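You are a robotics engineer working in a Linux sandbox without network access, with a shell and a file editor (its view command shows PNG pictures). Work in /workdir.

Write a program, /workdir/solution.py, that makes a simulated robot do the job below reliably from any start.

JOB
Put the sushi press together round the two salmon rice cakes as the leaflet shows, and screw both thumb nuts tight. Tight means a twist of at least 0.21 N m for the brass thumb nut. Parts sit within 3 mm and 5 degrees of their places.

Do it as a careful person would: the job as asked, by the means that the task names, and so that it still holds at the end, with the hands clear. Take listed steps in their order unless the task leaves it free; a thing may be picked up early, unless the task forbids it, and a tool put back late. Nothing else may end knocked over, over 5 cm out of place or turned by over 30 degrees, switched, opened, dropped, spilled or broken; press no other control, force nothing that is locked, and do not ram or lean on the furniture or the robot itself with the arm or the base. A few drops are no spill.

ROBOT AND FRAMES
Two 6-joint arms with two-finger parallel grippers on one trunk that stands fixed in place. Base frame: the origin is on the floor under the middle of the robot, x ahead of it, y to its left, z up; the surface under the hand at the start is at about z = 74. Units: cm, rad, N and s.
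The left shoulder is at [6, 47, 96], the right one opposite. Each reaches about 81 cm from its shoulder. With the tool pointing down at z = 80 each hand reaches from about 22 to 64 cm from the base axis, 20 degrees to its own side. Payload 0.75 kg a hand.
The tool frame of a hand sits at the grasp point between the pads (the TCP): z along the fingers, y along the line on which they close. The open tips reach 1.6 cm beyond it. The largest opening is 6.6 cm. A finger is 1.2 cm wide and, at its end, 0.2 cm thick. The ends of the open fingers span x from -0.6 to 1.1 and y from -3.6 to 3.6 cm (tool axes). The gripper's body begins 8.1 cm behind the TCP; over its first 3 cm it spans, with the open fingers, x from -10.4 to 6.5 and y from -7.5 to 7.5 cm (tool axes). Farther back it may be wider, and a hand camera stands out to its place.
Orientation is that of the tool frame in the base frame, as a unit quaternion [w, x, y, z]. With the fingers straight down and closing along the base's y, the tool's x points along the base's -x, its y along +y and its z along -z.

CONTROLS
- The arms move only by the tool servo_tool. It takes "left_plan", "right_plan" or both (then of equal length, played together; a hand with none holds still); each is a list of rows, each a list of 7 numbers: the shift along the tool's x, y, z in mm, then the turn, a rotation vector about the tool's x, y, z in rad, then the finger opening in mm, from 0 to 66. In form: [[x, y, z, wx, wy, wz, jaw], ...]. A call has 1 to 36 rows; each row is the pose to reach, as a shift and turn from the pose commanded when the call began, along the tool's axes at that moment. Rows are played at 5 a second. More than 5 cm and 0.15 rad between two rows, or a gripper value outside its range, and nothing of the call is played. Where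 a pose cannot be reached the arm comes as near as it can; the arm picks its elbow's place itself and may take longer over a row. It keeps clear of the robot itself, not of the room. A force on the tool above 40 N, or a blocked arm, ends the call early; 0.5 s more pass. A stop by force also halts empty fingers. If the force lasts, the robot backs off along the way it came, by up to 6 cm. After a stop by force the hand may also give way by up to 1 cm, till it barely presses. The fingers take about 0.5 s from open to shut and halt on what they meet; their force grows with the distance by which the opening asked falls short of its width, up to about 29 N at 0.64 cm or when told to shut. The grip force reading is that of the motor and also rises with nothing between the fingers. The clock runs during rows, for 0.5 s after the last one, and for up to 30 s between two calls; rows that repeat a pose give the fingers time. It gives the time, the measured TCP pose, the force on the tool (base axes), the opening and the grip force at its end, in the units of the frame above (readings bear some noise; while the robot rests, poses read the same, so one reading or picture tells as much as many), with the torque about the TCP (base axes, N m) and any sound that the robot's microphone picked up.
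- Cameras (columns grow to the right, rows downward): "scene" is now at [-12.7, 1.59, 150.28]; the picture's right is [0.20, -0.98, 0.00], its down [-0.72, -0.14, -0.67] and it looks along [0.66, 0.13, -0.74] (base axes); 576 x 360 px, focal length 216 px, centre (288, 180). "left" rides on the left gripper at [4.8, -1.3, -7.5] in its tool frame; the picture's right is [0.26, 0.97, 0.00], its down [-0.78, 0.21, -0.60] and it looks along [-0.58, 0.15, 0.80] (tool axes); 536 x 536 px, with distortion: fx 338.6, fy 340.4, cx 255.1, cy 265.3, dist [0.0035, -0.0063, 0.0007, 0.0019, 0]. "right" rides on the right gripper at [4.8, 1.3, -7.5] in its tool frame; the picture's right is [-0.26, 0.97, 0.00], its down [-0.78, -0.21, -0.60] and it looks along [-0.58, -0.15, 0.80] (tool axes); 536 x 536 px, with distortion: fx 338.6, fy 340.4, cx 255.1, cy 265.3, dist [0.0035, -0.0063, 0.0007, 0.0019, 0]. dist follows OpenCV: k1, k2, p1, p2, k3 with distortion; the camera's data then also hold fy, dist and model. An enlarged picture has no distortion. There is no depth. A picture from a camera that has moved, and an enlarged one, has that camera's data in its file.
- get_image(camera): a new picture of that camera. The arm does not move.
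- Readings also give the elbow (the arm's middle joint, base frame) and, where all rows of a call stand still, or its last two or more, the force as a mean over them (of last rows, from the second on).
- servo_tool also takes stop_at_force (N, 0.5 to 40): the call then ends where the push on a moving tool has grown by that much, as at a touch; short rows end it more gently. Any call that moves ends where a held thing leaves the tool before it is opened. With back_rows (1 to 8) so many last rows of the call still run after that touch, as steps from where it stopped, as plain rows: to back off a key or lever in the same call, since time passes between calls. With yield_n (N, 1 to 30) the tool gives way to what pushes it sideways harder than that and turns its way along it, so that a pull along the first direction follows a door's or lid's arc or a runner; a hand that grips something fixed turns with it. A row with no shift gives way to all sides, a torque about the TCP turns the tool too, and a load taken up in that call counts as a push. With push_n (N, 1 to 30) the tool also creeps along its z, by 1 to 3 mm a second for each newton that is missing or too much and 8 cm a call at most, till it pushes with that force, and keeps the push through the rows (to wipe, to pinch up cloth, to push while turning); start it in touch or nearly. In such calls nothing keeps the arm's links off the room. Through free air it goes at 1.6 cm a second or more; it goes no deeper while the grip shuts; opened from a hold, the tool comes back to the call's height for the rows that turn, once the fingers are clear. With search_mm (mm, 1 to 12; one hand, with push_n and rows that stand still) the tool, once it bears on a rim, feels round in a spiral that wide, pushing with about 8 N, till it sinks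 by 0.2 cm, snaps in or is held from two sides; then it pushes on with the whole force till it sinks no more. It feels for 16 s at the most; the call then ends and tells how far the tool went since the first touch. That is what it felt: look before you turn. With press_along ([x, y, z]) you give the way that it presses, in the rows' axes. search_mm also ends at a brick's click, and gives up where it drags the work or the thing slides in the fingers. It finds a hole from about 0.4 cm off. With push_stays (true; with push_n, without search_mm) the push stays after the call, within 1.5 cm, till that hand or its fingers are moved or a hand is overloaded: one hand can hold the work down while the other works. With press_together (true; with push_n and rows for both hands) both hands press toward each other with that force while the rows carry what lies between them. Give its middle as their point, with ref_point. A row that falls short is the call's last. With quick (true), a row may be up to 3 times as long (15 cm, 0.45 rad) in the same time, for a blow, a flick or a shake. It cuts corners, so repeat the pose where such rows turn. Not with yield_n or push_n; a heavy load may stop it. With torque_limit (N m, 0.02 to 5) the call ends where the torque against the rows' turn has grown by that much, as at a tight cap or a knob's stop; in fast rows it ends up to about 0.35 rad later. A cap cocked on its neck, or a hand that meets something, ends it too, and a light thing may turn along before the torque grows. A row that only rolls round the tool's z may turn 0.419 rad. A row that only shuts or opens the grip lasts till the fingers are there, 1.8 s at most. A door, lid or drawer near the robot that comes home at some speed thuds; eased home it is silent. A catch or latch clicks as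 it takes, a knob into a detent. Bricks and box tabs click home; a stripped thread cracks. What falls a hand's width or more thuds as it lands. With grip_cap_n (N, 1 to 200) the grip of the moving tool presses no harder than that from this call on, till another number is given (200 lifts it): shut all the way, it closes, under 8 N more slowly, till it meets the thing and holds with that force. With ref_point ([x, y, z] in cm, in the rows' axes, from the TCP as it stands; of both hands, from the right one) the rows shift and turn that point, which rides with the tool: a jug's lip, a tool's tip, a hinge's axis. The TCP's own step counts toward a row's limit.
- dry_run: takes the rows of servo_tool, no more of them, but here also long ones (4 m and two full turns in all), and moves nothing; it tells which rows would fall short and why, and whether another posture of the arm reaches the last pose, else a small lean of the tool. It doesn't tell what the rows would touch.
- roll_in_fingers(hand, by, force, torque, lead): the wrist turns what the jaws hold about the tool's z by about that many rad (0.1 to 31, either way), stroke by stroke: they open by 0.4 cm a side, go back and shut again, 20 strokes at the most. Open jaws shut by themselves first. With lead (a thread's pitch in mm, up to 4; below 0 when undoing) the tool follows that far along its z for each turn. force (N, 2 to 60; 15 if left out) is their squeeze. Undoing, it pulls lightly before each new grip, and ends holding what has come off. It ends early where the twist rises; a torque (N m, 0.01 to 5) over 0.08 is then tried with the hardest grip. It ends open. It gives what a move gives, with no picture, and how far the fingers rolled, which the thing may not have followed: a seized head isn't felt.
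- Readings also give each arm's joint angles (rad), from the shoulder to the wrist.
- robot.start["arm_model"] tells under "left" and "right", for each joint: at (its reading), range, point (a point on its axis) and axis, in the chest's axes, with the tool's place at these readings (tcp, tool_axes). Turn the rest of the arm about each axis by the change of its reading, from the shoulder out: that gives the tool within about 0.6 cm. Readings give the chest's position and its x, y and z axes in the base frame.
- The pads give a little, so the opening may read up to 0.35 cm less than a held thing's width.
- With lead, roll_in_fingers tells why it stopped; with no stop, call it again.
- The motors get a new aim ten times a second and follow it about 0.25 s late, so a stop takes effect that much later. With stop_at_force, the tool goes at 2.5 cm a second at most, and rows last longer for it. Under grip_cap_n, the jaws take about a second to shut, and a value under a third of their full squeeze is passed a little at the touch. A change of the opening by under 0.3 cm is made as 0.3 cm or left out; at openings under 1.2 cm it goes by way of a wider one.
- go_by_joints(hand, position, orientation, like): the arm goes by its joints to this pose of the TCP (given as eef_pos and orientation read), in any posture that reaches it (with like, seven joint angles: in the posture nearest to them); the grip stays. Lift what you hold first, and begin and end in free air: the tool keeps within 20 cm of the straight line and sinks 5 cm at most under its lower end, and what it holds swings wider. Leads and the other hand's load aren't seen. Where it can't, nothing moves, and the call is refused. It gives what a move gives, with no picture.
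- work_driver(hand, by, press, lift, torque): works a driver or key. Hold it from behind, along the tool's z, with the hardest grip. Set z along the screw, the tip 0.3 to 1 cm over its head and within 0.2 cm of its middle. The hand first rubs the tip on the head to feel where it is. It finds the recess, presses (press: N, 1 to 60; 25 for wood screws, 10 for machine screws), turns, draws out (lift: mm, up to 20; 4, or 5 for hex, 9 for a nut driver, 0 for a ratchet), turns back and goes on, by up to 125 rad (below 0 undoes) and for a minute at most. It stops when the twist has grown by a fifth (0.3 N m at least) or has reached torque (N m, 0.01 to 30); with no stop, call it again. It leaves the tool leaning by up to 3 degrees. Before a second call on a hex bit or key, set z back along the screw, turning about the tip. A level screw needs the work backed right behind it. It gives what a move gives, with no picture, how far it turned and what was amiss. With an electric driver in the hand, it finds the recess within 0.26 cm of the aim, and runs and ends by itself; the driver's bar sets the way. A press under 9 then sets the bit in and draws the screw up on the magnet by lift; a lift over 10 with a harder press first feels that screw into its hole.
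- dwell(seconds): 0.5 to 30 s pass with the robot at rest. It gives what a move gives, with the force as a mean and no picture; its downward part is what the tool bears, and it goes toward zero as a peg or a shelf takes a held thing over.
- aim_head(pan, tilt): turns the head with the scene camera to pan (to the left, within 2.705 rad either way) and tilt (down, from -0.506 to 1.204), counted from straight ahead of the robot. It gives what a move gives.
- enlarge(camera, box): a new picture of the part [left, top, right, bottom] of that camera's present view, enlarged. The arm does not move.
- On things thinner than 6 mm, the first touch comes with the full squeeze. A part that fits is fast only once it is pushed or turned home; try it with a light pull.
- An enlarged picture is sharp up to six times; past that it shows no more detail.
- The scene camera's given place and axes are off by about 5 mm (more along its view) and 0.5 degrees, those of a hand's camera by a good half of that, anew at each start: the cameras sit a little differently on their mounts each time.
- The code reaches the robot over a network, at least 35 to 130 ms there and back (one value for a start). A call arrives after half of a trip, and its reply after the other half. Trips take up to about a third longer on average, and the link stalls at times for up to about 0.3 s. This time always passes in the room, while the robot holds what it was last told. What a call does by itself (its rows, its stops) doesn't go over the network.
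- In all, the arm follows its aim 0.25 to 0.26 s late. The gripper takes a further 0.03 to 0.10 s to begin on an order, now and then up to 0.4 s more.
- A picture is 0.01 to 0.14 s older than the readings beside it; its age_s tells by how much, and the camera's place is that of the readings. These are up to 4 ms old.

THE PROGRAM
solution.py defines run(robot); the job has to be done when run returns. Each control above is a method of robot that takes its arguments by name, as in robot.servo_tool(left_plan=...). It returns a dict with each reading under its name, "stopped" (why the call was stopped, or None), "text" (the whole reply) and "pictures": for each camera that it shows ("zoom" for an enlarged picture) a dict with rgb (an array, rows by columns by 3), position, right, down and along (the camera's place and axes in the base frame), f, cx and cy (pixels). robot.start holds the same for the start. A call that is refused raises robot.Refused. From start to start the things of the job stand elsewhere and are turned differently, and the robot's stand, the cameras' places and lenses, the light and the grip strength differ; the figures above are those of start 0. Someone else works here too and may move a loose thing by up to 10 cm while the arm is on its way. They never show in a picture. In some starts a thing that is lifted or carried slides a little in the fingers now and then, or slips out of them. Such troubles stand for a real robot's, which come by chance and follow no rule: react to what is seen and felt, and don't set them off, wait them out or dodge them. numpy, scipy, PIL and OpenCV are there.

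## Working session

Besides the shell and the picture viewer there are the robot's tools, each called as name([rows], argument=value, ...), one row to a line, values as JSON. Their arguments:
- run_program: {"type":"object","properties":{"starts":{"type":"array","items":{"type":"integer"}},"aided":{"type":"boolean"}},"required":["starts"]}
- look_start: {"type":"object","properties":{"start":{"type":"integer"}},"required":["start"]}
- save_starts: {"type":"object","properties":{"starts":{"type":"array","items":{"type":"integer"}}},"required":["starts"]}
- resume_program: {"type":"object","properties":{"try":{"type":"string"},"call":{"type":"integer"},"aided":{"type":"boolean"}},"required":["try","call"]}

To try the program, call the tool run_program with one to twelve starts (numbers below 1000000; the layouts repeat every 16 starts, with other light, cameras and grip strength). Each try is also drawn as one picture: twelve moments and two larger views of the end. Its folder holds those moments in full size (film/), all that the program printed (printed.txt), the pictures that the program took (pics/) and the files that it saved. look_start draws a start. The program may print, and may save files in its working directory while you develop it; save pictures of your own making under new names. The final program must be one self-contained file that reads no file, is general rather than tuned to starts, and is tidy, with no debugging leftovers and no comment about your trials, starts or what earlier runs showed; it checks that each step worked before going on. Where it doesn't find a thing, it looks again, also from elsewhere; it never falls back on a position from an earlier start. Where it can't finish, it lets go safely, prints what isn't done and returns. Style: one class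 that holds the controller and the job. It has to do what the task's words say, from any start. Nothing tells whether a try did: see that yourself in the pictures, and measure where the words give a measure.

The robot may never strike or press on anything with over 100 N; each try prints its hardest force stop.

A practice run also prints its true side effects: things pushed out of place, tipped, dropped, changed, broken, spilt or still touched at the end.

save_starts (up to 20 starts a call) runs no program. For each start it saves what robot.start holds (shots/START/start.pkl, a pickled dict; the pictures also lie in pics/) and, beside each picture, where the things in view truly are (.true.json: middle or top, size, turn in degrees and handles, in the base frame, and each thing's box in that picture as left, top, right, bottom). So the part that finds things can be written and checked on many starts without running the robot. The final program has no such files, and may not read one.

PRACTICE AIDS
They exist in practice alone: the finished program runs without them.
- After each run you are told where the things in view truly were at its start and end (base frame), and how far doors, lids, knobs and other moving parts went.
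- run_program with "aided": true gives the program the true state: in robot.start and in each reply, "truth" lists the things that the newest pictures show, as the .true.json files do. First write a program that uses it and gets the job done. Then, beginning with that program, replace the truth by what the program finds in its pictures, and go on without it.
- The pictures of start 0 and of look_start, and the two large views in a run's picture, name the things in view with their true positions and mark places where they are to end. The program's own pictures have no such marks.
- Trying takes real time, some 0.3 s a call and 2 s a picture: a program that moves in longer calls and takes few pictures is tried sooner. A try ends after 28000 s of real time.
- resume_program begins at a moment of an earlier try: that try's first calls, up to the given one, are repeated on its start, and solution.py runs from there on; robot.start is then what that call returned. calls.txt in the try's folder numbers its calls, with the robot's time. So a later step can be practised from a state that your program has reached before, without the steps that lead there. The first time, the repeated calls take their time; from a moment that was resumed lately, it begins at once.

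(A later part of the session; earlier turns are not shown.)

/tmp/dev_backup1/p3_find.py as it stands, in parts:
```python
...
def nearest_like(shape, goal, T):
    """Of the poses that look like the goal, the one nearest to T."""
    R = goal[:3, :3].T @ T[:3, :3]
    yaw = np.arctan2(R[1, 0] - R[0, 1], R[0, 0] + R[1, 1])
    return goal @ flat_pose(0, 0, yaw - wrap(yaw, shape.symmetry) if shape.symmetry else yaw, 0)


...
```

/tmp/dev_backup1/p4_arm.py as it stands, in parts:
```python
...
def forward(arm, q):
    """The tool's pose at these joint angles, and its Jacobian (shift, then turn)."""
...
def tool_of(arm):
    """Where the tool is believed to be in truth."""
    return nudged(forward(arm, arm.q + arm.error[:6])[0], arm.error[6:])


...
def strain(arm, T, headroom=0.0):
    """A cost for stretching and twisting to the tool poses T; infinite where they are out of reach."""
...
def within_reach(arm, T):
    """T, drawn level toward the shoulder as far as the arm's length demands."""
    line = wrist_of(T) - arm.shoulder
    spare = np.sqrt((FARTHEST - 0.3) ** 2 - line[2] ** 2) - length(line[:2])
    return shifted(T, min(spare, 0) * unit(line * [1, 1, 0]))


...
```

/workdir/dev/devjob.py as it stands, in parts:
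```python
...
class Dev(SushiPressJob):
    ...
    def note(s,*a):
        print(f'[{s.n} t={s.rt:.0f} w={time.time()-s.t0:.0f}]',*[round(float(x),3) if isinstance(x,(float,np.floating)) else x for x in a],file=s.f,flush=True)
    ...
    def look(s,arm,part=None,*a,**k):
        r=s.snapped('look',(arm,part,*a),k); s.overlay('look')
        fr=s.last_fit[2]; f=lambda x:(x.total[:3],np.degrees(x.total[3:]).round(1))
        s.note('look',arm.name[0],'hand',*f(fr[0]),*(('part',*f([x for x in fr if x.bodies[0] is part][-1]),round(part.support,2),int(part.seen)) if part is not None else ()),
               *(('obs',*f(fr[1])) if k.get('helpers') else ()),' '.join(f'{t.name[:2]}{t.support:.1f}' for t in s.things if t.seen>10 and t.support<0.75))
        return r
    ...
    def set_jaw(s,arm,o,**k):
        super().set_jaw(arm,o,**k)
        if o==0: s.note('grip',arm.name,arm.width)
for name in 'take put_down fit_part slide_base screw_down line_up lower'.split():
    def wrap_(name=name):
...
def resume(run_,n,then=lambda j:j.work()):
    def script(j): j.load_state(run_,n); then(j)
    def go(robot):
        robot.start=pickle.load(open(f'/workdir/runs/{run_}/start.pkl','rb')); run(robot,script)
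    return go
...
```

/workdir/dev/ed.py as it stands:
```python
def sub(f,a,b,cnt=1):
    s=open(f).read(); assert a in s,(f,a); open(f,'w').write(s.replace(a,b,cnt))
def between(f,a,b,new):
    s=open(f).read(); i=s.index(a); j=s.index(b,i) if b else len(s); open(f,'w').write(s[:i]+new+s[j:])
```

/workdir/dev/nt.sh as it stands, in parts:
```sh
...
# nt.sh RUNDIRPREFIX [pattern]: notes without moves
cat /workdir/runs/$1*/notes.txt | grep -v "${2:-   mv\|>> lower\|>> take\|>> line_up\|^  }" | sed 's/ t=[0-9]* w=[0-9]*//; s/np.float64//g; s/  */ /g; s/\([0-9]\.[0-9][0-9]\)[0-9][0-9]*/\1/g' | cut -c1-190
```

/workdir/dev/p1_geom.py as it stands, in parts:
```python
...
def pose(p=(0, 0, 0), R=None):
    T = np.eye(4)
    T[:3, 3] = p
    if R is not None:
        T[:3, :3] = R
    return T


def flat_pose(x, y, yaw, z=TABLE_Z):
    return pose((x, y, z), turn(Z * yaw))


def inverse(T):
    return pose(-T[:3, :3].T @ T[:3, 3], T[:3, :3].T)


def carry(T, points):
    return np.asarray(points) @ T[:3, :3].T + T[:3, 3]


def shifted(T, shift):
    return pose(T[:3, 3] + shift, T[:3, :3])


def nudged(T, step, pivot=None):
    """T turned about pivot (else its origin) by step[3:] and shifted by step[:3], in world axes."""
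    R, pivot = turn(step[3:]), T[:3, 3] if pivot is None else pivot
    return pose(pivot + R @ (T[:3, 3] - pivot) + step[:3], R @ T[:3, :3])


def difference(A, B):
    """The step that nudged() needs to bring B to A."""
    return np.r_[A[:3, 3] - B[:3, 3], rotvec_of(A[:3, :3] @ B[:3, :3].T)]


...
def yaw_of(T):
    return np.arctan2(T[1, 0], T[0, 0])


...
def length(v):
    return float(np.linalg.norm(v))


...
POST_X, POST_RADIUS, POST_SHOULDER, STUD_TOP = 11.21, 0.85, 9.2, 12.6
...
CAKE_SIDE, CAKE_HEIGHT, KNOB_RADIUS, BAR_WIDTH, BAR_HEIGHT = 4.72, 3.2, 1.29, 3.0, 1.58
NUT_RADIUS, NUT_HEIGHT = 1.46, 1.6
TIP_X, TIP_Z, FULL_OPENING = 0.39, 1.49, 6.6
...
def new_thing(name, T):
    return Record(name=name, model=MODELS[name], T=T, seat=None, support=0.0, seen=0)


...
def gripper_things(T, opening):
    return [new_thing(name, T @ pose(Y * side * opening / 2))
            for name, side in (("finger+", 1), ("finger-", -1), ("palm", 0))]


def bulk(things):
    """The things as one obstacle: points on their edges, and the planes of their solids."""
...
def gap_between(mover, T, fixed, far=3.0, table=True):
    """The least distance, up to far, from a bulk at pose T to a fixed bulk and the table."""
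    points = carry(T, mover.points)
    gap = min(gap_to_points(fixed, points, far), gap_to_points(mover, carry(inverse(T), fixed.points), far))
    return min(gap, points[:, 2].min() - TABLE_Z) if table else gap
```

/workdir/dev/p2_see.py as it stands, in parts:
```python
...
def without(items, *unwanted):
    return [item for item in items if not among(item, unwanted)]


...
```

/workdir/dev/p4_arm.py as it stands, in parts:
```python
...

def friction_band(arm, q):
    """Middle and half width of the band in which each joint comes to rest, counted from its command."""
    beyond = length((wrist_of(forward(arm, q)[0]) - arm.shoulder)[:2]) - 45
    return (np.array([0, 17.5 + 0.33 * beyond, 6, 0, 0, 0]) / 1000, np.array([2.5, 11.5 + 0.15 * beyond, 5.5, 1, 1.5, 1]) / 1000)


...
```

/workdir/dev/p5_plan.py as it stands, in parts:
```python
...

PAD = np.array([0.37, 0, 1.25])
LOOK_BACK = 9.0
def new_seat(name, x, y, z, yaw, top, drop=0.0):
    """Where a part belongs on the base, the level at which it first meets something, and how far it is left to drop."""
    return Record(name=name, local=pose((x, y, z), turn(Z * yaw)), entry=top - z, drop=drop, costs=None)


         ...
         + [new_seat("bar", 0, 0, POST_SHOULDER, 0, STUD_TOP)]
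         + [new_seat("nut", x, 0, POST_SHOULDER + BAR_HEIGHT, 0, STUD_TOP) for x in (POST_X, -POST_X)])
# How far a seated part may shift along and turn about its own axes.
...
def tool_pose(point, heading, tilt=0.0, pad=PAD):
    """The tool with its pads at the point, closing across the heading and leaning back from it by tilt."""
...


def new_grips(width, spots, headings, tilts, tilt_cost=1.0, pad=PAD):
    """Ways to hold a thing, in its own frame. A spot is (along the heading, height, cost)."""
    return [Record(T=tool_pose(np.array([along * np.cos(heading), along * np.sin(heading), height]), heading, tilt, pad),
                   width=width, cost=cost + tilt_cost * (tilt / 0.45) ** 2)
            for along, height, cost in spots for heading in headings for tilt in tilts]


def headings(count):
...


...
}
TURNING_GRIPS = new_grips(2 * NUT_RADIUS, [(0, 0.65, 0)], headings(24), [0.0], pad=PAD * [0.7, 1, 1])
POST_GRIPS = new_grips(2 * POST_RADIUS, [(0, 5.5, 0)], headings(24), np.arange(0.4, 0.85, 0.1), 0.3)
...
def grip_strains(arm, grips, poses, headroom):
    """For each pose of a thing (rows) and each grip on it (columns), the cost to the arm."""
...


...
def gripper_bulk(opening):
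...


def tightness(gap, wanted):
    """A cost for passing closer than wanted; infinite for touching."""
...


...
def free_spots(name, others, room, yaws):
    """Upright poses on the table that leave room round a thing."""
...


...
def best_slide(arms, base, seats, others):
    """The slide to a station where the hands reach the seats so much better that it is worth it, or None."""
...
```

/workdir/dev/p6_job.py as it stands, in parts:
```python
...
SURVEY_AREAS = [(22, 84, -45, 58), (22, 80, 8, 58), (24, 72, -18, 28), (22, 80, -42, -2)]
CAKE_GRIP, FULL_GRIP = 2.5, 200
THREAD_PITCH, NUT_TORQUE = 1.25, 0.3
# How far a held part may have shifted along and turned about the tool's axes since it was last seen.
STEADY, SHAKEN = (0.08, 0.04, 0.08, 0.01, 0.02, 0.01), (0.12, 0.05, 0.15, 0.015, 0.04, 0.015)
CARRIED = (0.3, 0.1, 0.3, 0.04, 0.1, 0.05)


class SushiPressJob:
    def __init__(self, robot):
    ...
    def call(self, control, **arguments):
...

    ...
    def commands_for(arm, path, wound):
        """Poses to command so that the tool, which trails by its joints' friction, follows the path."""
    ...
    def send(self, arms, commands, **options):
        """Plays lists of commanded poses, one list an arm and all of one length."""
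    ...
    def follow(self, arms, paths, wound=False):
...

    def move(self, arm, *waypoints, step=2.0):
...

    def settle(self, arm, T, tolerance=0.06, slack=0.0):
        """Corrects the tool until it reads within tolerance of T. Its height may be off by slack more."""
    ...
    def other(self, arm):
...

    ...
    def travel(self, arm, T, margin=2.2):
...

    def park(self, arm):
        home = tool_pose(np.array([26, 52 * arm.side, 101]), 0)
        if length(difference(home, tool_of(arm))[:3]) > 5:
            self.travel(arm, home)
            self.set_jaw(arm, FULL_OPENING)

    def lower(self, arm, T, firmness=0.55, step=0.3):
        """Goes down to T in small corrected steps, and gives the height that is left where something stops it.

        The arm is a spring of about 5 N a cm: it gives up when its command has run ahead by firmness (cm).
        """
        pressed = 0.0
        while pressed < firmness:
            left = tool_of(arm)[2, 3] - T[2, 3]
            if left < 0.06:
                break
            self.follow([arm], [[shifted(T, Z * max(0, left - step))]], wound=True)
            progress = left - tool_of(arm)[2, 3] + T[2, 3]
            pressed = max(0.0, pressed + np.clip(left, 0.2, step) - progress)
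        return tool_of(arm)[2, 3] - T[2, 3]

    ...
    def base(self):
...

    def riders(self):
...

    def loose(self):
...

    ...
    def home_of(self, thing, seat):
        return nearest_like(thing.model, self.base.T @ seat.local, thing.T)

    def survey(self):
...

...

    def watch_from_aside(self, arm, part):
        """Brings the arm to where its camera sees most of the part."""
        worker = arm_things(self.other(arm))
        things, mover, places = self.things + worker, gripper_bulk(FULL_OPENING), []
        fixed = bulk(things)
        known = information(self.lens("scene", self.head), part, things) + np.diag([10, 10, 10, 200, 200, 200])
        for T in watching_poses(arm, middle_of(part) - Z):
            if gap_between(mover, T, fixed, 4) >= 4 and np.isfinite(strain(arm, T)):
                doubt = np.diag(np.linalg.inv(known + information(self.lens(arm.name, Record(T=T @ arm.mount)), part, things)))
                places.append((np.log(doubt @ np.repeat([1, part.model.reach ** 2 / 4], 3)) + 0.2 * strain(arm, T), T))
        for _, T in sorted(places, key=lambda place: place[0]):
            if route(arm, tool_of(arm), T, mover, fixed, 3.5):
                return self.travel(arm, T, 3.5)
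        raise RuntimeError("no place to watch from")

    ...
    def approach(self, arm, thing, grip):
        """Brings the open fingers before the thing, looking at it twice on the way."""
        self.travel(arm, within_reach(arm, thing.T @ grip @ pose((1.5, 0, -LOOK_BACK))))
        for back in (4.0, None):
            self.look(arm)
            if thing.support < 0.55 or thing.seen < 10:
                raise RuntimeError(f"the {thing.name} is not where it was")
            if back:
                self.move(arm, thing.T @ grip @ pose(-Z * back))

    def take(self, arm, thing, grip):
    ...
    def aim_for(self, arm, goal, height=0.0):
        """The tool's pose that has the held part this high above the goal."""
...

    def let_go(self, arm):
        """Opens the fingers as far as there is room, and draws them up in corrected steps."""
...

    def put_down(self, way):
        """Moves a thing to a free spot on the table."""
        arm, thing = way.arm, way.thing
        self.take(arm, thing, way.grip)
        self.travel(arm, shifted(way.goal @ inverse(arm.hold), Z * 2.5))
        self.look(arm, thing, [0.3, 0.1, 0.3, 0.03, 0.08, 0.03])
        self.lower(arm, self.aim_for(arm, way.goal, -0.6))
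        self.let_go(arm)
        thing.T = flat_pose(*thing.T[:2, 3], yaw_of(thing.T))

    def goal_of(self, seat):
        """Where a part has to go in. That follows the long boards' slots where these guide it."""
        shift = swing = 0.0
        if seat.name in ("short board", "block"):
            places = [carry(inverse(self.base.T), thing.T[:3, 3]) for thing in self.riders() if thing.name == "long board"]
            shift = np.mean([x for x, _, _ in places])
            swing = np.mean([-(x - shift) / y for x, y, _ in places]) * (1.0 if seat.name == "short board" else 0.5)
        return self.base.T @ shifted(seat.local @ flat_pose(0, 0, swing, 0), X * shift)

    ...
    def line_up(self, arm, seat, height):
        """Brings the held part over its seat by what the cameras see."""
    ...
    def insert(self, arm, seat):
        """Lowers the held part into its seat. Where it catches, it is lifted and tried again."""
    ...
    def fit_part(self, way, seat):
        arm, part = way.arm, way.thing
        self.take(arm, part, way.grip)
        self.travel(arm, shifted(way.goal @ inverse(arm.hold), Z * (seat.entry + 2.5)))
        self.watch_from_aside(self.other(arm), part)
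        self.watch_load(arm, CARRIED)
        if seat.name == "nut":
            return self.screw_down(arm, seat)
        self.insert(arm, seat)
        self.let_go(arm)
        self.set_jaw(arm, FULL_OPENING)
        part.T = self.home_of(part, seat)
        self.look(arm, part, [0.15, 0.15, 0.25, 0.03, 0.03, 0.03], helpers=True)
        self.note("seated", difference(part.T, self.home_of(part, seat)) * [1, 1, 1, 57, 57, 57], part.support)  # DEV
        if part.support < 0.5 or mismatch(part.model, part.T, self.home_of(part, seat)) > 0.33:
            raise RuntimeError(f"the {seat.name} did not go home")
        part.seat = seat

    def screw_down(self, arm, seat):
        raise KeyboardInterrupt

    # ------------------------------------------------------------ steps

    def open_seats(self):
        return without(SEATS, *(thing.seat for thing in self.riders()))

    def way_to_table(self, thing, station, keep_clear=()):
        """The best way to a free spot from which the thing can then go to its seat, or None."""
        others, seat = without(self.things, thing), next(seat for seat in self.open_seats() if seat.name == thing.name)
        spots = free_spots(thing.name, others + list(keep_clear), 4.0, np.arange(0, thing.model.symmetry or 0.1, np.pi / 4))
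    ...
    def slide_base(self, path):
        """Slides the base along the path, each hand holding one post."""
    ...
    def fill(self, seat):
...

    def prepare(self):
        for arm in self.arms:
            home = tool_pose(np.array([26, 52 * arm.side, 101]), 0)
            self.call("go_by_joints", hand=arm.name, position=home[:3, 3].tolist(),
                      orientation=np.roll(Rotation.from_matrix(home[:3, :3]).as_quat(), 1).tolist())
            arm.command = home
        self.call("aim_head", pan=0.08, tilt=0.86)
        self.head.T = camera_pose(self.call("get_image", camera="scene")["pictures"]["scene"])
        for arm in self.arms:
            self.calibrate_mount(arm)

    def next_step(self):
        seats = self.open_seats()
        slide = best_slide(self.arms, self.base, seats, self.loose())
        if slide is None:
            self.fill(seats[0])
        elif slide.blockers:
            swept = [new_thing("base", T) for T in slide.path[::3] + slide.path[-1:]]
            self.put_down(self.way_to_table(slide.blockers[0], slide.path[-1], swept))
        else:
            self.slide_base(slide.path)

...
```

```bash
cd /workdir/dev; cat > x_nut.py <<'EOF'
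import sys; sys.path.insert(0,'/workdir/dev')
import devjob
from devjob import *
def tr(j,tag):
    r=j.robot.get_image(camera='right'); j.n+=1
    a=j.arms[0]
    j.note(tag,[(t['centre'],t['yaw']) for t in r.get('truth',[]) if ('nut' in t['name'] and t['centre'][2]>80) or 'base' in t['name']],'tool',tool_of(a)[:3,3],'q6',a.q[5],'w',a.width,'W',a.wrench)
def twist(j,arm,centre,by,lead=0.125,**k):
    T=tool_of(arm)
    path=[nudged(T,np.array([0,0,-lead*a/6.283,0,0,-a]),centre) for a in np.linspace(0,by,int(abs(by)/0.135)+2)[1:]]
    j.send([arm],[j.commands_for(arm,path,False)],**k)
def go(j):
    arm=j.arms[0]; seat=j.open_seats()[0]; nut=arm.load
    j.line_up(arm,seat,seat.entry+0.7)
    left=j.lower(arm,j.aim_for(arm,j.goal_of(seat),seat.entry-0.7),0.3); tr(j,'down')
    arm.load=None; j.set_jaw(arm,4.2); tr(j,'open')
    nut.T=shifted(j.home_of(nut,seat),Z*0.9)
    twist(j,arm,nut.T[:3,3],-3*np.pi/4,0)
    for rep in range(12):
        j.look(arm,nut,[.1,.1,.2,.02,.02,.02],helpers=True); d=difference(nut.T,j.home_of(nut,seat)); j.note('nut',d)
        T=tool_of(arm); T=tool_pose(nut.T[:3,3]+Z*0.75,yaw_of(T)+np.pi,0,PAD*[.7,1,1])
        j.settle(arm,T,0.08,0.05)
        j.set_jaw(arm,0,grip_cap_n=8); j.set_jaw(arm,0); tr(j,'shut')
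        q0=arm.q[5]
        if d[2]>0.25:
            twist(j,arm,nut.T[:3,3],1.5*np.pi); tr(j,'fwd')
        else:
            for i in range(12):
                twist(j,arm,nut.T[:3,3],np.pi/8); tr(j,'step')
                if arm.wrench[5]>0.12: return
        j.set_jaw(arm,4.2)
        twist(j,arm,nut.T[:3,3],arm.q[5]-q0,0)
def run(robot): devjob.resume('018_start0',652,go)(robot)
EOF
cp x_nut.py ../solution.py
```

```text
(no output)
```

resume_program(try="018_start0", call=652, aided=true)

```text
start 0: the program ran to its end; ended at 1040 s after 125 calls; force stops 0; side effects: press nut0 is still touched; picture: runs/022_start0/film.png
truly, at the start (base frame, cm): sushi press base middle [56.8, 3.0, 80.3], turned -90.0 degrees; long slotted board middle [41.0, 29.4, 76.4], turned -117.0 degrees; salmon rice cake middle [42.7, -20.0, 76.4], turned -61.0 degrees; pressing block middle [55.6, -15.0, 75.8], turned -94.0 degrees; long slotted board middle [51.6, 31.5, 76.4], turned -92.0 degrees; salmon rice cake middle [46.1, -27.3, 76.4], turned -68.0 degrees; pressing block middle [55.6, -26.6, 75.8], turned -86.0 degrees; short slotted board middle [66.2, 41.6, 76.1], turned 10.0 degrees; short slotted board middle [60.9, 33.8, 76.1], turned 13.0 degrees; short slotted board middle [60.8, 28.1, 76.1], turned -3.0 degrees; clamp bar middle [42.5, 5.4, 74.8], turned -104.0 degrees; brass thumb nut middle [62.1, -17.7, 74.8], turned 89.0 degrees; brass thumb nut middle [64.9, -24.7, 74.8], turned 55.0 degrees; blue oblong platter middle [44.4, -23.7, 74.4], turned -65.0 degrees
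truly, at the end (base frame, cm): sushi press base middle [32.1, 1.0, 80.3], turned -89.0 degrees; long slotted board middle [35.3, 1.1, 78.2], turned 91.0 degrees; pressing block middle [32.0, 4.3, 81.4], turned -89.0 degrees; long slotted board middle [28.9, 1.0, 78.2], turned -89.0 degrees; salmon rice cake middle [32.0, 4.0, 78.0], turned -89.0 degrees; pressing block middle [32.1, -2.1, 81.4], turned -89.0 degrees; short slotted board middle [32.2, -5.3, 78.5], turned 1.0 degrees; short slotted board middle [32.1, 1.0, 78.5], turned 1.0 degrees; short slotted board middle [32.0, 7.4, 78.5], turned 1.0 degrees; clamp bar middle [32.0, 1.0, 84.0], turned -89.0 degrees; brass thumb nut middle [31.9, 12.2, 85.7], turned 130.0 degrees; brass thumb nut middle [64.9, -24.7, 74.8], turned 55.0 degrees; blue oblong platter middle [44.4, -23.7, 74.4], turned -65.0 degrees
```

```bash
cd /workdir; cat runs/022*/notes.txt | sed 's/ t=[0-9]* w=[0-9]*//' | cut -c1-230 | grep -v '   mv\|look' | head -90
```

```text
[652] >> line_up left nut 2.52
[656] >> lower left  0.3
[661] down [([32.1, 1.0, 80.3], -89.0), ([31.9, 12.2, 86.6], 141.0)] tool [31.87 13.71 87.75] q6 -0.118 w 2.7 W [ 1.   -1.1   1.4   0.08  0.11  0.03]
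[663] open [([32.1, 1.0, 80.3], -89.0), ([31.9, 12.1, 86.4], 140.0)] tool [31.8  13.71 87.69] q6 -0.121 w 4.22 W [ 0.5  -0.8   1.8   0.09  0.04  0.  ]
[667] nut [ 0.05 -0.06  0.91  0.01  0.    0.  ]
[671] grip left 2.77
[672] grip left 2.77
[673] shut [([32.1, 1.0, 80.3], -89.0), ([31.9, 12.2, 86.4], 141.0)] tool [32.07 13.75 87.7 ] q6 2.224 w 2.77 W [ 0.2   1.2  -0.5   0.03  0.   -0.05]
[675] fwd [([32.1, 1.0, 80.3], -89.0), ([31.9, 12.2, 86.4], -126.0)] tool [31.76 13.59 87.61] q6 -2.471 w 2.74 W [ 3.1  -2.8  -1.5   0.06 -0.03  0.02]
[680] nut [ 0.06 -0.05  0.84  0.01  0.    0.  ]
[683] grip left 2.77
[684] grip left 2.77
[685] shut [([32.1, 1.0, 80.3], -89.0), ([31.8, 12.2, 86.4], -126.0)] tool [31.98 13.7  87.65] q6 2.214 w 2.77 W [ 1.7  -1.8   0.6  -0.07 -0.05  0.03]
[687] fwd [([32.1, 1.0, 80.3], -89.0), ([31.8, 12.2, 86.3], -37.0)] tool [31.77 13.55 87.5 ] q6 -2.476 w 2.74 W [ 1.9  -2.5   0.8  -0.02  0.12  0.05]
[692] nut [ 0.07 -0.06  0.76  0.01  0.    0.  ]
[697] grip left 2.77
[698] grip left 2.77
[699] shut [([32.0, 1.0, 80.3], -89.0), ([31.8, 12.2, 86.3], -37.0)] tool [31.98 13.81 87.38] q6 2.201 w 2.77 W [ 1.6  -1.6  -0.2   0.   -0.1   0.05]
[701] fwd [([32.1, 1.0, 80.3], -89.0), ([31.8, 12.2, 86.2], 52.0)] tool [31.7  13.61 87.22] q6 -2.488 w 2.74 W [ 0.4  -0.7   1.4   0.01 -0.05  0.02]
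[706] nut [ 0.07 -0.05  0.65  0.01  0.    0.  ]
[709] grip left 2.74
[710] grip left 2.74
[711] shut [([32.0, 1.0, 80.3], -89.0), ([31.8, 12.2, 86.2], 52.0)] tool [31.93 13.67 87.52] q6 2.193 w 2.74 W [ 1.6  -1.5  -0.1   0.06  0.13  0.05]
[713] fwd [([32.1, 1.0, 80.3], -89.0), ([31.8, 12.2, 86.1], 142.0)] tool [31.87 13.61 87.42] q6 -2.505 w 2.74 W [ 1.7  -0.7  -0.8  -0.18 -0.02  0.02]
[718] nut [ 0.07 -0.07  0.54  0.01  0.    0.  ]
[720] grip left 2.74
[721] grip left 2.74
[722] shut [([32.1, 1.0, 80.3], -89.0), ([31.8, 12.2, 86.1], 142.0)] tool [31.97 13.75 87.32] q6 2.194 w 2.74 W [ 2.6  -3.7   0.5   0.11  0.07 -0.01]
[724] fwd [([32.1, 1.0, 80.3], -89.0), ([31.9, 12.2, 86.0], -128.0)] tool [31.78 13.62 87.19] q6 -2.506 w 2.74 W [ 1.5  -1.5   0.2  -0.12 -0.03  0.06]
[729] nut [ 0.07 -0.06  0.45  0.01  0.    0.  ]
[732] grip left 2.74
[733] grip left 2.74
[734] shut [([32.1, 1.0, 80.3], -89.0), ([31.9, 12.2, 86.0], -129.0)] tool [32.05 13.74 87.22] q6 2.184 w 2.74 W [-0.1   1.9  -0.8  -0.06  0.01  0.06]
[736] fwd [([32.1, 1.0, 80.3], -89.0), ([31.9, 12.2, 85.9], -39.0)] tool [31.76 13.61 87.08] q6 -2.511 w 2.74 W [ 1.8  -2.4  -0.8  -0.13 -0.05  0.05]
[741] nut [ 0.07 -0.04  0.35  0.01  0.    0.  ]
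[744] grip left 2.74
[745] grip left 2.74
[746] shut [([32.1, 1.0, 80.3], -89.0), ([31.9, 12.2, 85.9], -39.0)] tool [32.09 13.73 87.22] q6 2.179 w 2.74 W [ 1.    0.   -1.    0.    0.04  0.08]
[748] fwd [([32.1, 1.0, 80.3], -89.0), ([31.8, 12.2, 85.8], 50.0)] tool [31.75 13.64 87.08] q6 -2.528 w 2.74 W [ 1.4 -3.5  1.4  0.2  0.   0. ]
[753] nut [ 0.07 -0.04  0.25  0.01  0.    0.  ]
[760] grip left 2.74
[761] grip left 2.74
[762] shut [([32.1, 1.0, 80.3], -89.0), ([31.8, 12.2, 85.8], 50.0)] tool [32.02 13.72 87.09] q6 2.174 w 2.74 W [ 0.1  -0.8  -0.3  -0.06 -0.02  0.  ]
[764] fwd [([32.1, 1.0, 80.3], -89.0), ([31.8, 12.2, 85.7], 141.0)] tool [31.82 13.65 86.95] q6 -2.518 w 2.74 W [ 2.   -2.2   0.3   0.02 -0.02  0.06]
[769] nut [ 0.09 -0.03  0.17  0.02  0.    0.  ]
[773] grip left 2.77
[774] grip left 2.77
[775] shut [([32.1, 1.0, 80.3], -89.0), ([31.9, 12.2, 85.7], 141.0)] tool [32.09 13.79 86.98] q6 2.169 w 2.77 W [-1.1   0.6   1.8   0.09  0.17  0.05]
[777] step [([32.1, 1.0, 80.3], -89.0), ([31.9, 12.2, 85.7], 130.0)] tool [31.99 13.56 86.96] q6 1.794 w 2.89 W [-4.4   2.    1.4  -0.15  0.04  0.13]
[777] end
```

```bash
cd /workdir/dev; python3 - <<'EOF'
s=open('x_nut.py').read()
s=s.replace("if arm.wrench[5]>0.12: return","if arm.wrench[5]>0.12: return tighten(j,arm,nut)")
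s=s.replace("def run(robot)","""def tighten(j,arm,nut):
    j.set_jaw(arm,0,grip_cap_n=200); tr(j,'full')
    for i in range(22):
        twist(j,arm,nut.T[:3,3],0.05,0); j.send([arm],[[arm.command]*4]); tr(j,'tight')
    j.set_jaw(arm,4.2); tr(j,'open')
def run(robot)""")
open('x_nut.py','w').write(s)
EOF
cp x_nut.py ../solution.py
```

```text
(no output)
```

resume_program(try="018_start0", call=652, aided=true)

```text
start 0: the program ran to its end; ended at 1101 s after 205 calls; force stops 0; side effects: none; picture: runs/023_start0/film.png
truly, at the start (base frame, cm): sushi press base middle [56.8, 3.0, 80.3], turned -90.0 degrees; long slotted board middle [41.0, 29.4, 76.4], turned -117.0 degrees; salmon rice cake middle [42.7, -20.0, 76.4], turned -61.0 degrees; pressing block middle [55.6, -15.0, 75.8], turned -94.0 degrees; long slotted board middle [51.6, 31.5, 76.4], turned -92.0 degrees; salmon rice cake middle [46.1, -27.3, 76.4], turned -68.0 degrees; pressing block middle [55.6, -26.6, 75.8], turned -86.0 degrees; short slotted board middle [66.2, 41.6, 76.1], turned 10.0 degrees; short slotted board middle [60.9, 33.8, 76.1], turned 13.0 degrees; short slotted board middle [60.8, 28.1, 76.1], turned -3.0 degrees; clamp bar middle [42.5, 5.4, 74.8], turned -104.0 degrees; brass thumb nut middle [62.1, -17.7, 74.8], turned 89.0 degrees; brass thumb nut middle [64.9, -24.7, 74.8], turned 55.0 degrees; blue oblong platter middle [44.4, -23.7, 74.4], turned -65.0 degrees
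truly, at the end (base frame, cm): sushi press base middle [32.2, 1.0, 80.3], turned -89.0 degrees; long slotted board middle [35.4, 1.1, 78.2], turned 91.0 degrees; pressing block middle [32.1, 4.3, 81.4], turned -89.0 degrees; long slotted board middle [29.0, 1.0, 78.2], turned -89.0 degrees; salmon rice cake middle [32.1, 4.0, 78.0], turned -89.0 degrees; pressing block middle [32.1, -2.1, 81.4], turned -89.0 degrees; short slotted board middle [32.3, -5.3, 78.5], turned 1.0 degrees; short slotted board middle [32.2, 1.0, 78.5], turned 1.0 degrees; short slotted board middle [32.1, 7.4, 78.5], turned 1.0 degrees; clamp bar middle [32.1, 1.0, 84.0], turned -89.0 degrees; brass thumb nut middle [32.0, 12.2, 85.7], turned 70.0 degrees; brass thumb nut middle [64.9, -24.7, 74.8], turned 55.0 degrees; blue oblong platter middle [44.4, -23.7, 74.4], turned -65.0 degrees
```

```bash
cd /workdir; cat runs/023*/notes.txt | sed 's/ t=[0-9]* w=[0-9]*//' | cut -c1-230 | grep -v '   mv\|look\|grip' | tail -36
```

```text
[745] nut [ 0.07 -0.05  0.37  0.01  0.    0.  ]
[755] shut [([32.1, 1.1, 80.3], -89.0), ([31.9, 12.3, 85.9], -37.0)] tool [32.06 13.86 87.19] q6 2.206 w 2.74 W [-0.6   2.3   0.   -0.04  0.04  0.05]
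[757] fwd [([32.1, 1.1, 80.3], -89.0), ([31.8, 12.3, 85.8], 52.0)] tool [31.74 13.68 87.04] q6 -2.491 w 2.74 W [ 4.2  -4.5   0.2   0.19 -0.03  0.01]
[762] nut [ 0.06 -0.05  0.29  0.01  0.    0.  ]
[767] shut [([32.1, 1.1, 80.3], -89.0), ([31.8, 12.3, 85.8], 52.0)] tool [32.   13.77 87.22] q6 2.195 w 2.74 W [ 0.   -0.7  -0.5   0.01 -0.09  0.  ]
[769] fwd [([32.1, 1.1, 80.3], -89.0), ([31.8, 12.3, 85.7], 142.0)] tool [31.76 13.71 87.1 ] q6 -2.494 w 2.74 W [ 2.9  -3.2  -0.9   0.04  0.14  0.07]
[774] nut [ 0.08 -0.04  0.19  0.02  0.    0.  ]
[781] shut [([32.1, 1.1, 80.3], -89.0), ([31.8, 12.3, 85.7], 142.0)] tool [32.02 13.83 86.91] q6 2.191 w 2.74 W [-1.7   1.8   2.    0.08 -0.01  0.  ]
[783] step [([32.1, 1.1, 80.3], -89.0), ([31.8, 12.3, 85.7], 120.0)] tool [32.07 13.81 86.9 ] q6 1.81 w 2.74 W [-2.6   3.9   0.   -0.1   0.02  0.1 ]
[785] step [([32.1, 1.1, 80.3], -89.0), ([31.8, 12.3, 85.7], 98.0)] tool [32.13 13.73 86.89] q6 1.424 w 2.74 W [-3.1   2.    1.1   0.15  0.01  0.08]
[787] step [([32.1, 1.1, 80.3], -89.0), ([31.8, 12.3, 85.7], 84.0)] tool [32.02 13.61 86.88] q6 1.058 w 2.85 W [-2.4   2.9   5.    0.12  0.19  0.16]
[789] full [([32.1, 1.1, 80.3], -89.0), ([31.8, 12.3, 85.7], 84.0)] tool [32.03 13.61 86.88] q6 1.051 w 2.81 W [-3.2   4.3   5.7   0.08  0.13  0.16]
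[792] tight [([32.1, 1.1, 80.3], -89.0), ([31.8, 12.3, 85.7], 83.0)] tool [32.04 13.61 86.88] q6 1.029 w 2.81 W [-3.9   3.4   4.7   0.07  0.11  0.24]
[795] tight [([32.1, 1.1, 80.3], -89.0), ([31.8, 12.3, 85.7], 81.0)] tool [32.04 13.6  86.88] q6 1.011 w 2.81 W [-3.4   2.5   5.3   0.05  0.18  0.27]
[798] tight [([32.1, 1.1, 80.3], -89.0), ([31.8, 12.3, 85.7], 81.0)] tool [32.05 13.6  86.88] q6 0.995 w 2.81 W [-2.4   2.8   6.    0.08  0.17  0.26]
[801] tight [([32.1, 1.1, 80.3], -89.0), ([31.9, 12.3, 85.7], 80.0)] tool [32.06 13.59 86.88] q6 0.977 w 2.81 W [-2.7   3.1   5.6   0.09  0.19  0.28]
[804] tight [([32.1, 1.1, 80.3], -89.0), ([31.9, 12.2, 85.7], 79.0)] tool [32.07 13.59 86.88] q6 0.963 w 2.81 W [-2.8   3.1   4.    0.   -0.03  0.28]
[807] tight [([32.1, 1.0, 80.3], -89.0), ([31.9, 12.2, 85.7], 78.0)] tool [32.07 13.58 86.88] q6 0.951 w 2.81 W [-2.8   3.3   0.9  -0.26  0.03  0.33]
[810] tight [([32.1, 1.0, 80.3], -89.0), ([31.9, 12.2, 85.7], 78.0)] tool [32.07 13.58 86.88] q6 0.937 w 2.81 W [-4.6   3.7   0.3  -0.16 -0.13  0.31]
[813] tight [([32.1, 1.0, 80.3], -89.0), ([31.9, 12.2, 85.7], 77.0)] tool [32.11 13.58 86.86] q6 0.925 w 2.81 W [-2.1   1.1   6.3   0.1   0.16  0.32]
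[816] tight [([32.1, 1.0, 80.3], -89.0), ([31.9, 12.2, 85.7], 76.0)] tool [32.12 13.58 86.87] q6 0.91 w 2.81 W [-3.2   3.6   2.5  -0.12  0.06  0.31]
[819] tight [([32.1, 1.0, 80.3], -89.0), ([31.9, 12.2, 85.7], 76.0)] tool [32.13 13.58 86.87] q6 0.896 w 2.81 W [-2.    3.3   3.7   0.02 -0.03  0.32]
[822] tight [([32.1, 1.0, 80.3], -89.0), ([31.9, 12.2, 85.7], 75.0)] tool [32.14 13.57 86.86] q6 0.888 w 2.81 W [-3.4   2.8   1.7  -0.25  0.11  0.34]
[825] tight [([32.1, 1.0, 80.3], -89.0), ([31.9, 12.2, 85.7], 75.0)] tool [32.15 13.57 86.86] q6 0.874 w 2.81 W [-2.8   3.    4.    0.01 -0.05  0.33]
[828] tight [([32.1, 1.0, 80.3], -89.0), ([31.9, 12.2, 85.7], 74.0)] tool [32.15 13.57 86.86] q6 0.868 w 2.81 W [-3.3   3.3   2.2  -0.17  0.05  0.32]
[831] tight [([32.1, 1.0, 80.3], -89.0), ([32.0, 12.2, 85.7], 74.0)] tool [32.16 13.56 86.86] q6 0.851 w 2.81 W [-2.1   3.1   3.2   0.01 -0.02  0.33]
[834] tight [([32.1, 1.0, 80.3], -89.0), ([32.0, 12.2, 85.7], 73.0)] tool [32.17 13.57 86.86] q6 0.842 w 2.81 W [-3.5   4.    1.   -0.18 -0.07  0.36]
[837] tight [([32.2, 1.0, 80.3], -89.0), ([32.0, 12.2, 85.7], 73.0)] tool [32.18 13.56 86.86] q6 0.834 w 2.81 W [-1.4   2.1   5.   -0.02  0.18  0.33]
[840] tight [([32.2, 1.0, 80.3], -89.0), ([32.0, 12.2, 85.7], 72.0)] tool [32.18 13.56 86.86] q6 0.825 w 2.81 W [-3.4   3.6   1.1  -0.29  0.06  0.34]
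[843] tight [([32.2, 1.0, 80.3], -89.0), ([32.0, 12.2, 85.7], 72.0)] tool [32.19 13.55 86.86] q6 0.814 w 2.81 W [-3.2   4.1   4.1  -0.01 -0.04  0.34]
[846] tight [([32.2, 1.0, 80.3], -89.0), ([32.0, 12.2, 85.7], 71.0)] tool [32.2  13.55 86.85] q6 0.807 w 2.81 W [-1.1   3.4   5.4   0.03  0.19  0.37]
[849] tight [([32.2, 1.0, 80.3], -89.0), ([32.0, 12.2, 85.7], 71.0)] tool [32.21 13.54 86.85] q6 0.8 w 2.81 W [-2.6   2.2   4.3  -0.04  0.13  0.35]
[852] tight [([32.2, 1.0, 80.3], -89.0), ([32.0, 12.2, 85.7], 71.0)] tool [32.21 13.54 86.85] q6 0.791 w 2.81 W [-2.3   1.9   5.    0.04  0.17  0.35]
[855] tight [([32.2, 1.0, 80.3], -89.0), ([32.0, 12.2, 85.7], 70.0)] tool [32.22 13.54 86.85] q6 0.785 w 2.81 W [-1.6   2.3   5.3   0.01  0.19  0.37]
[857] open [([32.2, 1.0, 80.3], -89.0), ([32.0, 12.2, 85.7], 70.0)] tool [32.24 13.42 86.8 ] q6 0.743 w 4.22 W [-2.9   2.4   0.   -0.12 -0.01  0.02]
[857] end
```

```bash
cd /workdir/dev; cat ed.py
python3 - <<'EOF'
from ed import *
sub('p5_plan.py','''[new_seat("nut", x, 0, POST_SHOULDER + BAR_HEIGHT, 0, STUD_TOP) for x in (POST_X, -POST_X)])''',
'''[new_seat("nut", x, 0, NUT_SEAT + THREAD_LENGTH, 0, STUD_TOP, 0.25) for x in (POST_X, -POST_X)])''')
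sub('p1_geom.py','NUT_RADIUS, NUT_HEIGHT = 1.46, 1.6','NUT_RADIUS, NUT_HEIGHT, NUT_SEAT, THREAD_LENGTH, THREAD_PITCH = 1.46, 1.6, 10.93, 0.77, 0.125')
sub('p6_job.py','''CAKE_GRIP, FULL_GRIP = 2.5, 200
THREAD_PITCH, NUT_TORQUE = 1.25, 0.3
''','''CAKE_GRIP, SPINNING_GRIP, FULL_GRIP = 2.5, 8, 200
STROKE, NUT_TORQUE = 1.5 * np.pi, 0.31
MOST_TROUBLES = 14
''')
sub('p6_job.py','''        if seat.name == "nut":
            return self.screw_down(arm, seat)
''','')
between('p6_job.py','    def screw_down(self, arm, seat):','    # ------------------------------------------------------------ steps','''    def twist(self, arm, nut, angle, pitch=0.0, wound=False):
        """Turns the tool clockwise about the nut's axis, and gives the torque with which it then holds."""
        step = -angle * np.r_[Z * pitch / (2 * np.pi), Z]
        path = [nudged(tool_of(arm), step * share, nut.T[:3, 3]) for share in np.linspace(0, 1, 2 + int(abs(angle) / 0.135))[1:]]
        self.follow([arm], [path + path[-1:] * 3], wound)
        return -arm.wrench[3:] @ forward(arm, arm.q)[0][:3, 2]

    def turn_home(self, arm, nut, friction):
        """One slow stroke. Tells whether the torque rose to that of a tight nut."""
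        self.set_jaw(arm, 0, grip_cap_n=FULL_GRIP)
        missing = NUT_TORQUE
        while missing > 0 and arm.q[5] > -2.7:
            missing = NUT_TORQUE + friction - self.twist(arm, nut, np.clip(missing, 0.04, 0.27), THREAD_PITCH, True)
            self.note("turn", arm.q[5], arm.width, NUT_TORQUE - missing)  # DEV
        return missing <= 0

    def screw_down(self, nut):
        """Spins the nut down its stud with a light grip, stroke by stroke, and tightens it by the wrist's torque."""
        arm = min(self.arms, key=lambda arm: grip_strains(arm, TURNING_GRIPS, [nut.T], 5.0).min())
        line = nut.T[:3, 3] - arm.shoulder
        grip = tool_pose(Z * 0.75, np.arctan2(line[1], line[0]), 0, TURNING_PAD)
        self.travel(arm, within_reach(arm, shifted(grip, nut.T[:3, 3] + Z * 5)))
        self.set_jaw(arm, 4.4)
        self.watch_from_aside(self.other(arm), nut, sweep=True)
        self.look(arm, nut, ON_STUD, helpers=True)
        self.move(arm, shifted(grip, nut.T[:3, 3] + Z * 1.5), step=1.0)
        self.twist(arm, nut, arm.q[5] - STROKE / 2)
        frictions = []
        for _ in range(16):
            self.look(arm, nut, ON_STUD, helpers=True)
            height = carry(inverse(self.base.T), nut.T[:3, 3])[2] - NUT_SEAT
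            self.note("nut", height, nut.support, np.array(frictions))  # DEV
            if nut.support < 0.4:
                raise RuntimeError("the nut is not on its stud")
            nut.seat.local[2, 3] = NUT_SEAT + height
            self.settle(arm, tool_pose(nut.T[:3, 3] + Z * 0.75, yaw_of(tool_of(arm)) + np.pi, 0, TURNING_PAD), 0.08, 0.05)
            start = arm.q[5]
            self.set_jaw(arm, 0, grip_cap_n=SPINNING_GRIP)
            self.set_jaw(arm, 0)
            if abs(arm.width - 2 * NUT_RADIUS) > 0.4:
                raise RuntimeError("the grip on the nut failed")
            if height > 0.15:
                frictions.append(self.twist(arm, nut, STROKE, THREAD_PITCH))
            else:
                nut.tight = self.turn_home(arm, nut, np.clip(np.median(frictions or 0.05), 0.02, 0.12))
            self.set_jaw(arm, 4.4)
            if nut.tight:
                return self.move(arm, within_reach(arm, shifted(tool_of(arm), Z * 4)), step=1.0)
            self.twist(arm, nut, arm.q[5] - start)
        raise RuntimeError("the nut does not get tight")

''')
sub('p6_job.py','CARRIED = (0.3, 0.1, 0.3, 0.04, 0.1, 0.05)\n','CARRIED = (0.3, 0.1, 0.3, 0.04, 0.1, 0.05)\n# The same for a thing that is not held, in the world\'s axes.\nMOVED, DROPPED_IN, ON_STUD = (0.6, 0.6, 0, 0, 0, 0.08), (0.15, 0.15, 0.25, 0.03, 0.03, 0.03), (0.06, 0.06, 0.15, 0.005, 0.005, 0.001)\n')
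sub('p6_job.py','[0.15, 0.15, 0.25, 0.03, 0.03, 0.03]','DROPPED_IN')
sub('p5_plan.py','''TURNING_GRIPS = new_grips(2 * NUT_RADIUS, [(0, 0.65, 0)], headings(24), [0.0], pad=PAD * [0.7, 1, 1])''','''TURNING_GRIPS = new_grips(2 * NUT_RADIUS, [(0, 0.8, 0)], headings(24), [0.0], pad=TURNING_PAD)''')
sub('p5_plan.py','PAD = np.array([0.37, 0, 1.25])','PAD, TURNING_PAD = np.array([0.37, 0, 1.25]), np.array([0.26, 0, 1.25])')
sub('p1_geom.py','seat=None, support=0.0, seen=0)','seat=None, tight=False, support=0.0, seen=0)')
EOF
grep -n "def between" -A3 ed.py
```

```text
def sub(f,a,b,cnt=1):
    s=open(f).read(); assert a in s,(f,a); open(f,'w').write(s.replace(a,b,cnt))
def between(f,a,b,new):
    s=open(f).read(); i=s.index(a); j=s.index(b,i) if b else len(s); open(f,'w').write(s[:i]+new+s[j:])
3:def between(f,a,b,new):
4-    s=open(f).read(); i=s.index(a); j=s.index(b,i) if b else len(s); open(f,'w').write(s[:i]+new+s[j:])
```

```bash
cd /workdir/dev; python3 - <<'EOF'
from ed import *
sub('p1_geom.py','seat=None, tight=False,','seat=None, sunk=0.0, tight=False,')
sub('p6_job.py','return nearest_like(thing.model, self.base.T @ seat.local, thing.T)','return nearest_like(thing.model, shifted(self.base.T @ seat.local, -Z * thing.sunk), thing.T)')
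between('p6_job.py','    def turn_home(','    # ------------------------------------------------------------ steps','''    def turn_home(self, arm, nut, friction):
        """One slow stroke. Tells whether the torque rose to that of a tight nut."""
        self.set_jaw(arm, 0, grip_cap_n=FULL_GRIP)
        missing = NUT_TORQUE
        while missing > 0 and roll_of(arm) > -2.7:
            missing = NUT_TORQUE + friction - self.twist(arm, nut, np.clip(missing, 0.04, 0.27), THREAD_PITCH, True)
            self.note("turn", arm.q[5], arm.width, NUT_TORQUE - missing)  # DEV
        return missing <= 0

    def screw_down(self, nut):
        """Spins the nut down its stud with a light grip, stroke by stroke, and tightens it by the wrist's torque."""
        def grip(height):
            line = nut.T[:3, 3] - arm.shoulder
            return tool_pose(nut.T[:3, 3] + Z * (0.75 + height), np.arctan2(line[1], line[0]) + STROKE / 2, 0, TURNING_PAD)

        arm = min(self.arms, key=lambda arm: grip_strains(arm, TURNING_GRIPS, [nut.T], 4.0).min())
        self.travel(arm, within_reach(arm, grip(4)))
        self.set_jaw(arm, 4.4)
        sweep = [thing for yaw in headings(12) for thing in gripper_things(tool_of(arm) @ flat_pose(0, 0, yaw, 2), arm.width)]
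        self.watch_from_aside(self.other(arm), nut, sweep)
        self.look(arm, nut, ON_STUD, helpers=True)
        self.move(arm, grip(1.5), grip(0.2), step=0.7)
        frictions = []
        for _ in range(16):
            self.look(arm, nut, ON_STUD, helpers=True)
            nut.sunk = (self.base.T @ nut.seat.local)[2, 3] - nut.T[2, 3]
            self.note("nut", nut.sunk, nut.support, np.array(frictions))  # DEV
            if nut.support < 0.4:
                raise RuntimeError("the nut is not on its stud")
            self.settle(arm, grip(0), 0.08, 0.05)
            self.set_jaw(arm, 0, grip_cap_n=SPINNING_GRIP)
            self.set_jaw(arm, 0)
            if abs(arm.width - 2 * NUT_RADIUS) > 0.4:
                raise RuntimeError("the grip on the nut failed")
            if nut.sunk < THREAD_LENGTH - 0.16:
                frictions.append(self.twist(arm, nut, STROKE, THREAD_PITCH))
            else:
                nut.tight = self.turn_home(arm, nut, np.clip(np.median(frictions or 0.05), 0.02, 0.12))
            self.set_jaw(arm, 4.4)
            if nut.tight:
                return self.move(arm, within_reach(arm, shifted(tool_of(arm), Z * 4)), step=1.0)
            self.twist(arm, nut, roll_of(arm) - STROKE / 2)
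        raise RuntimeError("the nut does not get tight")

''')
sub('p4_arm.py','def friction_band','''def roll_of(arm):
    """How far the wrist is rolled anticlockwise, seen from behind the tool."""
    return arm.side * arm.q[5]


def friction_band''')
sub('p6_job.py','''    def watch_from_aside(self, arm, part):
        """Brings the arm to where its camera sees most of the part."""''','''    def watch_from_aside(self, arm, part, keep_clear=()):
        """Brings the arm to where its camera sees most of the part."""''')
sub('p6_job.py','''        fixed = bulk(things)
        known =''','''        fixed = bulk(things + list(keep_clear))
        known =''')
sub('p6_job.py','''            self.look(arm)
            if thing.support < 0.55''','''            self.look(arm)
            if thing.support < 0.7 and thing.name != "base":
                self.look(arm, thing, MOVED)
            if thing.support < 0.55''')
between('p6_job.py','    def next_step(self):','def run(robot)','''    def slack_nuts(self):
        return [thing for thing in self.riders() if thing.name == "nut" and not thing.tight]

    def next_step(self):
        if self.slack_nuts():
            return self.screw_down(self.slack_nuts()[0])
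        seats = self.open_seats()
        slide = best_slide(self.arms, self.base, seats, self.loose())
        if slide is None:
            self.fill(seats[0])
        elif slide.blockers:
            swept = [new_thing("base", T) for T in slide.path[::3] + slide.path[-1:]]
            self.put_down(self.way_to_table(slide.blockers[0], slide.path[-1], swept))
        else:
            self.slide_base(slide.path)

    def free_hand(self, arm):
        """After a trouble: sets down what the hand still holds, and takes the hand up and away."""
        self.set_jaw(arm, arm.jaw)
        if arm.load is not None and arm.width < 0.5:
            self.things, arm.load = without(self.things, arm.load), None
        if arm.load is not None:
            self.move(arm, within_reach(arm, shifted(tool_of(arm), Z * 5)), step=1.0)
            self.set_down(arm, self.spot_for(arm))
        elif length(difference(parked(arm), tool_of(arm))[:3]) > 5:
            self.set_jaw(arm, max(arm.jaw, arm.width + 1.0))
            self.move(arm, within_reach(arm, tool_of(arm) @ pose(-Z * 4)), step=1.0)
        self.park(arm)
        self.go_to_park(arm)

    def run(self):
        self.prepare()
        self.work()

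    def work(self):
        troubles = 0
        while troubles < MOST_TROUBLES:
            try:
                self.survey()
                if not self.open_seats() and not self.slack_nuts():
                    return print("The press is together, and both nuts are tight.")
                self.next_step()
            except (RuntimeError, self.robot.Refused) as trouble:
                print(f"Trouble: {trouble}.")
                self.note("TROUBLE", trouble)  # DEV
                troubles += 1
                for arm in sorted(self.arms, key=lambda arm: arm.load is not None):
                    self.free_hand(arm)


''')
between('p6_job.py','    def prepare(self):','        self.call("aim_head"','''    def prepare(self):
        for arm in self.arms:
            self.go_to_park(arm)
''')
between('p6_job.py','    def park(self, arm):','    def lower(','''    def park(self, arm):
        if length(difference(parked(arm), tool_of(arm))[:3]) > 5:
            self.travel(arm, parked(arm))
            self.set_jaw(arm, FULL_OPENING)

    def go_to_park(self, arm):
        """Goes by the joints, through free air only. After that the commanded pose is known exactly."""
        T = parked(arm)
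        self.call("go_by_joints", hand=arm.name, position=T[:3, 3].tolist(),
                  orientation=np.roll(Rotation.from_matrix(T[:3, :3]).as_quat(), 1).tolist())
        arm.command = T

''')
sub('p5_plan.py','def new_grips(','''def parked(arm):
    return tool_pose(np.array([26, 52 * arm.side, 101]), 0)


def new_grips(''')
between('p6_job.py','    def put_down(self, way):','    def goal_of','''    def spot_for(self, arm):
        """The nearest free spot on the table where the arm can stand what it holds."""
        part, others = arm.load, without(self.things, arm.load)
        spots = np.array(free_spots(part.name, others, 4.0, headings(8)))
        costs = strain(arm, spots @ inverse(arm.hold), 3.0) + 0.1 * np.linalg.norm(spots[:, :3, 3] - part.T[:3, 3], axis=1)
        fixed, opened = bulk(others), gripper_bulk(arm.width + 1.0)
        return min(spots[np.argsort(costs)[:20]], key=lambda T: tightness(gap_between(opened, T @ inverse(arm.hold), fixed, 1, False), 1))

    def set_down(self, arm, spot):
        thing = arm.load
        self.travel(arm, shifted(spot @ inverse(arm.hold), Z * 2.5))
        self.look(arm, thing, [0.3, 0.1, 0.3, 0.03, 0.08, 0.03])
        self.lower(arm, self.aim_for(arm, spot, -0.6))
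        self.let_go(arm)
        thing.T = flat_pose(*thing.T[:2, 3], yaw_of(thing.T))

    def put_down(self, way):
        """Moves a thing to a free spot on the table."""
        self.take(way.arm, way.thing, way.grip)
        self.set_down(way.arm, way.goal)

''')
EOF
./res.sh; python3 -c "import devjob"; sed -i "s/'take put_down fit_part slide_base screw_down line_up lower'/'take put_down fit_part slide_base screw_down line_up lower free_hand'/" devjob.py
```

```text
(no output)
```

run_program(starts=[0], aided=true)

```text
start 0: the program ran to its end; ended at 2422 s after 2670 calls; force stops 0; side effects: none; picture: runs/024_start0/film.png
truly, at the start (base frame, cm): sushi press base middle [56.8, 3.0, 80.3], turned -90.0 degrees; long slotted board middle [41.0, 29.4, 76.4], turned -117.0 degrees; salmon rice cake middle [42.7, -20.0, 76.4], turned -61.0 degrees; pressing block middle [55.6, -15.0, 75.8], turned -94.0 degrees; long slotted board middle [51.6, 31.5, 76.4], turned -92.0 degrees; salmon rice cake middle [46.1, -27.3, 76.4], turned -68.0 degrees; pressing block middle [55.6, -26.6, 75.8], turned -86.0 degrees; short slotted board middle [66.2, 41.6, 76.1], turned 10.0 degrees; short slotted board middle [60.9, 33.8, 76.1], turned 13.0 degrees; short slotted board middle [60.8, 28.1, 76.1], turned -3.0 degrees; clamp bar middle [42.5, 5.4, 74.8], turned -104.0 degrees; brass thumb nut middle [62.1, -17.7, 74.8], turned 89.0 degrees; brass thumb nut middle [64.9, -24.7, 74.8], turned 55.0 degrees; blue oblong platter middle [44.4, -23.7, 74.4], turned -65.0 degrees
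truly, at the end (base frame, cm): sushi press base middle [32.4, 0.3, 80.3], turned -89.0 degrees; long slotted board middle [35.6, 0.3, 78.2], turned 91.0 degrees; salmon rice cake middle [32.4, -2.8, 78.0], turned -89.0 degrees; pressing block middle [55.6, -15.0, 75.8], turned -94.0 degrees; long slotted board middle [29.2, 0.2, 78.2], turned -89.0 degrees; salmon rice cake middle [32.4, 3.6, 78.0], turned -89.0 degrees; pressing block middle [55.6, -26.6, 75.8], turned -86.0 degrees; short slotted board middle [66.2, 41.6, 76.1], turned 10.0 degrees; short slotted board middle [32.5, 0.2, 78.5], turned 1.0 degrees; short slotted board middle [44.0, 6.5, 76.1], turned -90.0 degrees; clamp bar middle [48.6, 50.7, 74.8], turned 0.0 degrees; brass thumb nut middle [62.1, -17.7, 74.8], turned 89.0 degrees; brass thumb nut middle [64.9, -24.7, 74.8], turned 55.0 degrees; blue oblong platter middle [44.4, -23.7, 74.4], turned -65.0 degrees
Trouble: the short board did not go home.
Trouble: the short board does not go in.
Trouble: the short board does not go in.
Trouble: the short board does not go in.
Trouble: the short board does not go in.
Trouble: the short board does not go in.
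Trouble: the short board does not go in.
Trouble: the short board does not go in.
Trouble: the short board does not go in.
Trouble: the short board does not go in.
Trouble: the short board does not go in.
Trouble: the short board does not go in.
Trouble: the short board does not go in.
Trouble: the short board does not go in.
```

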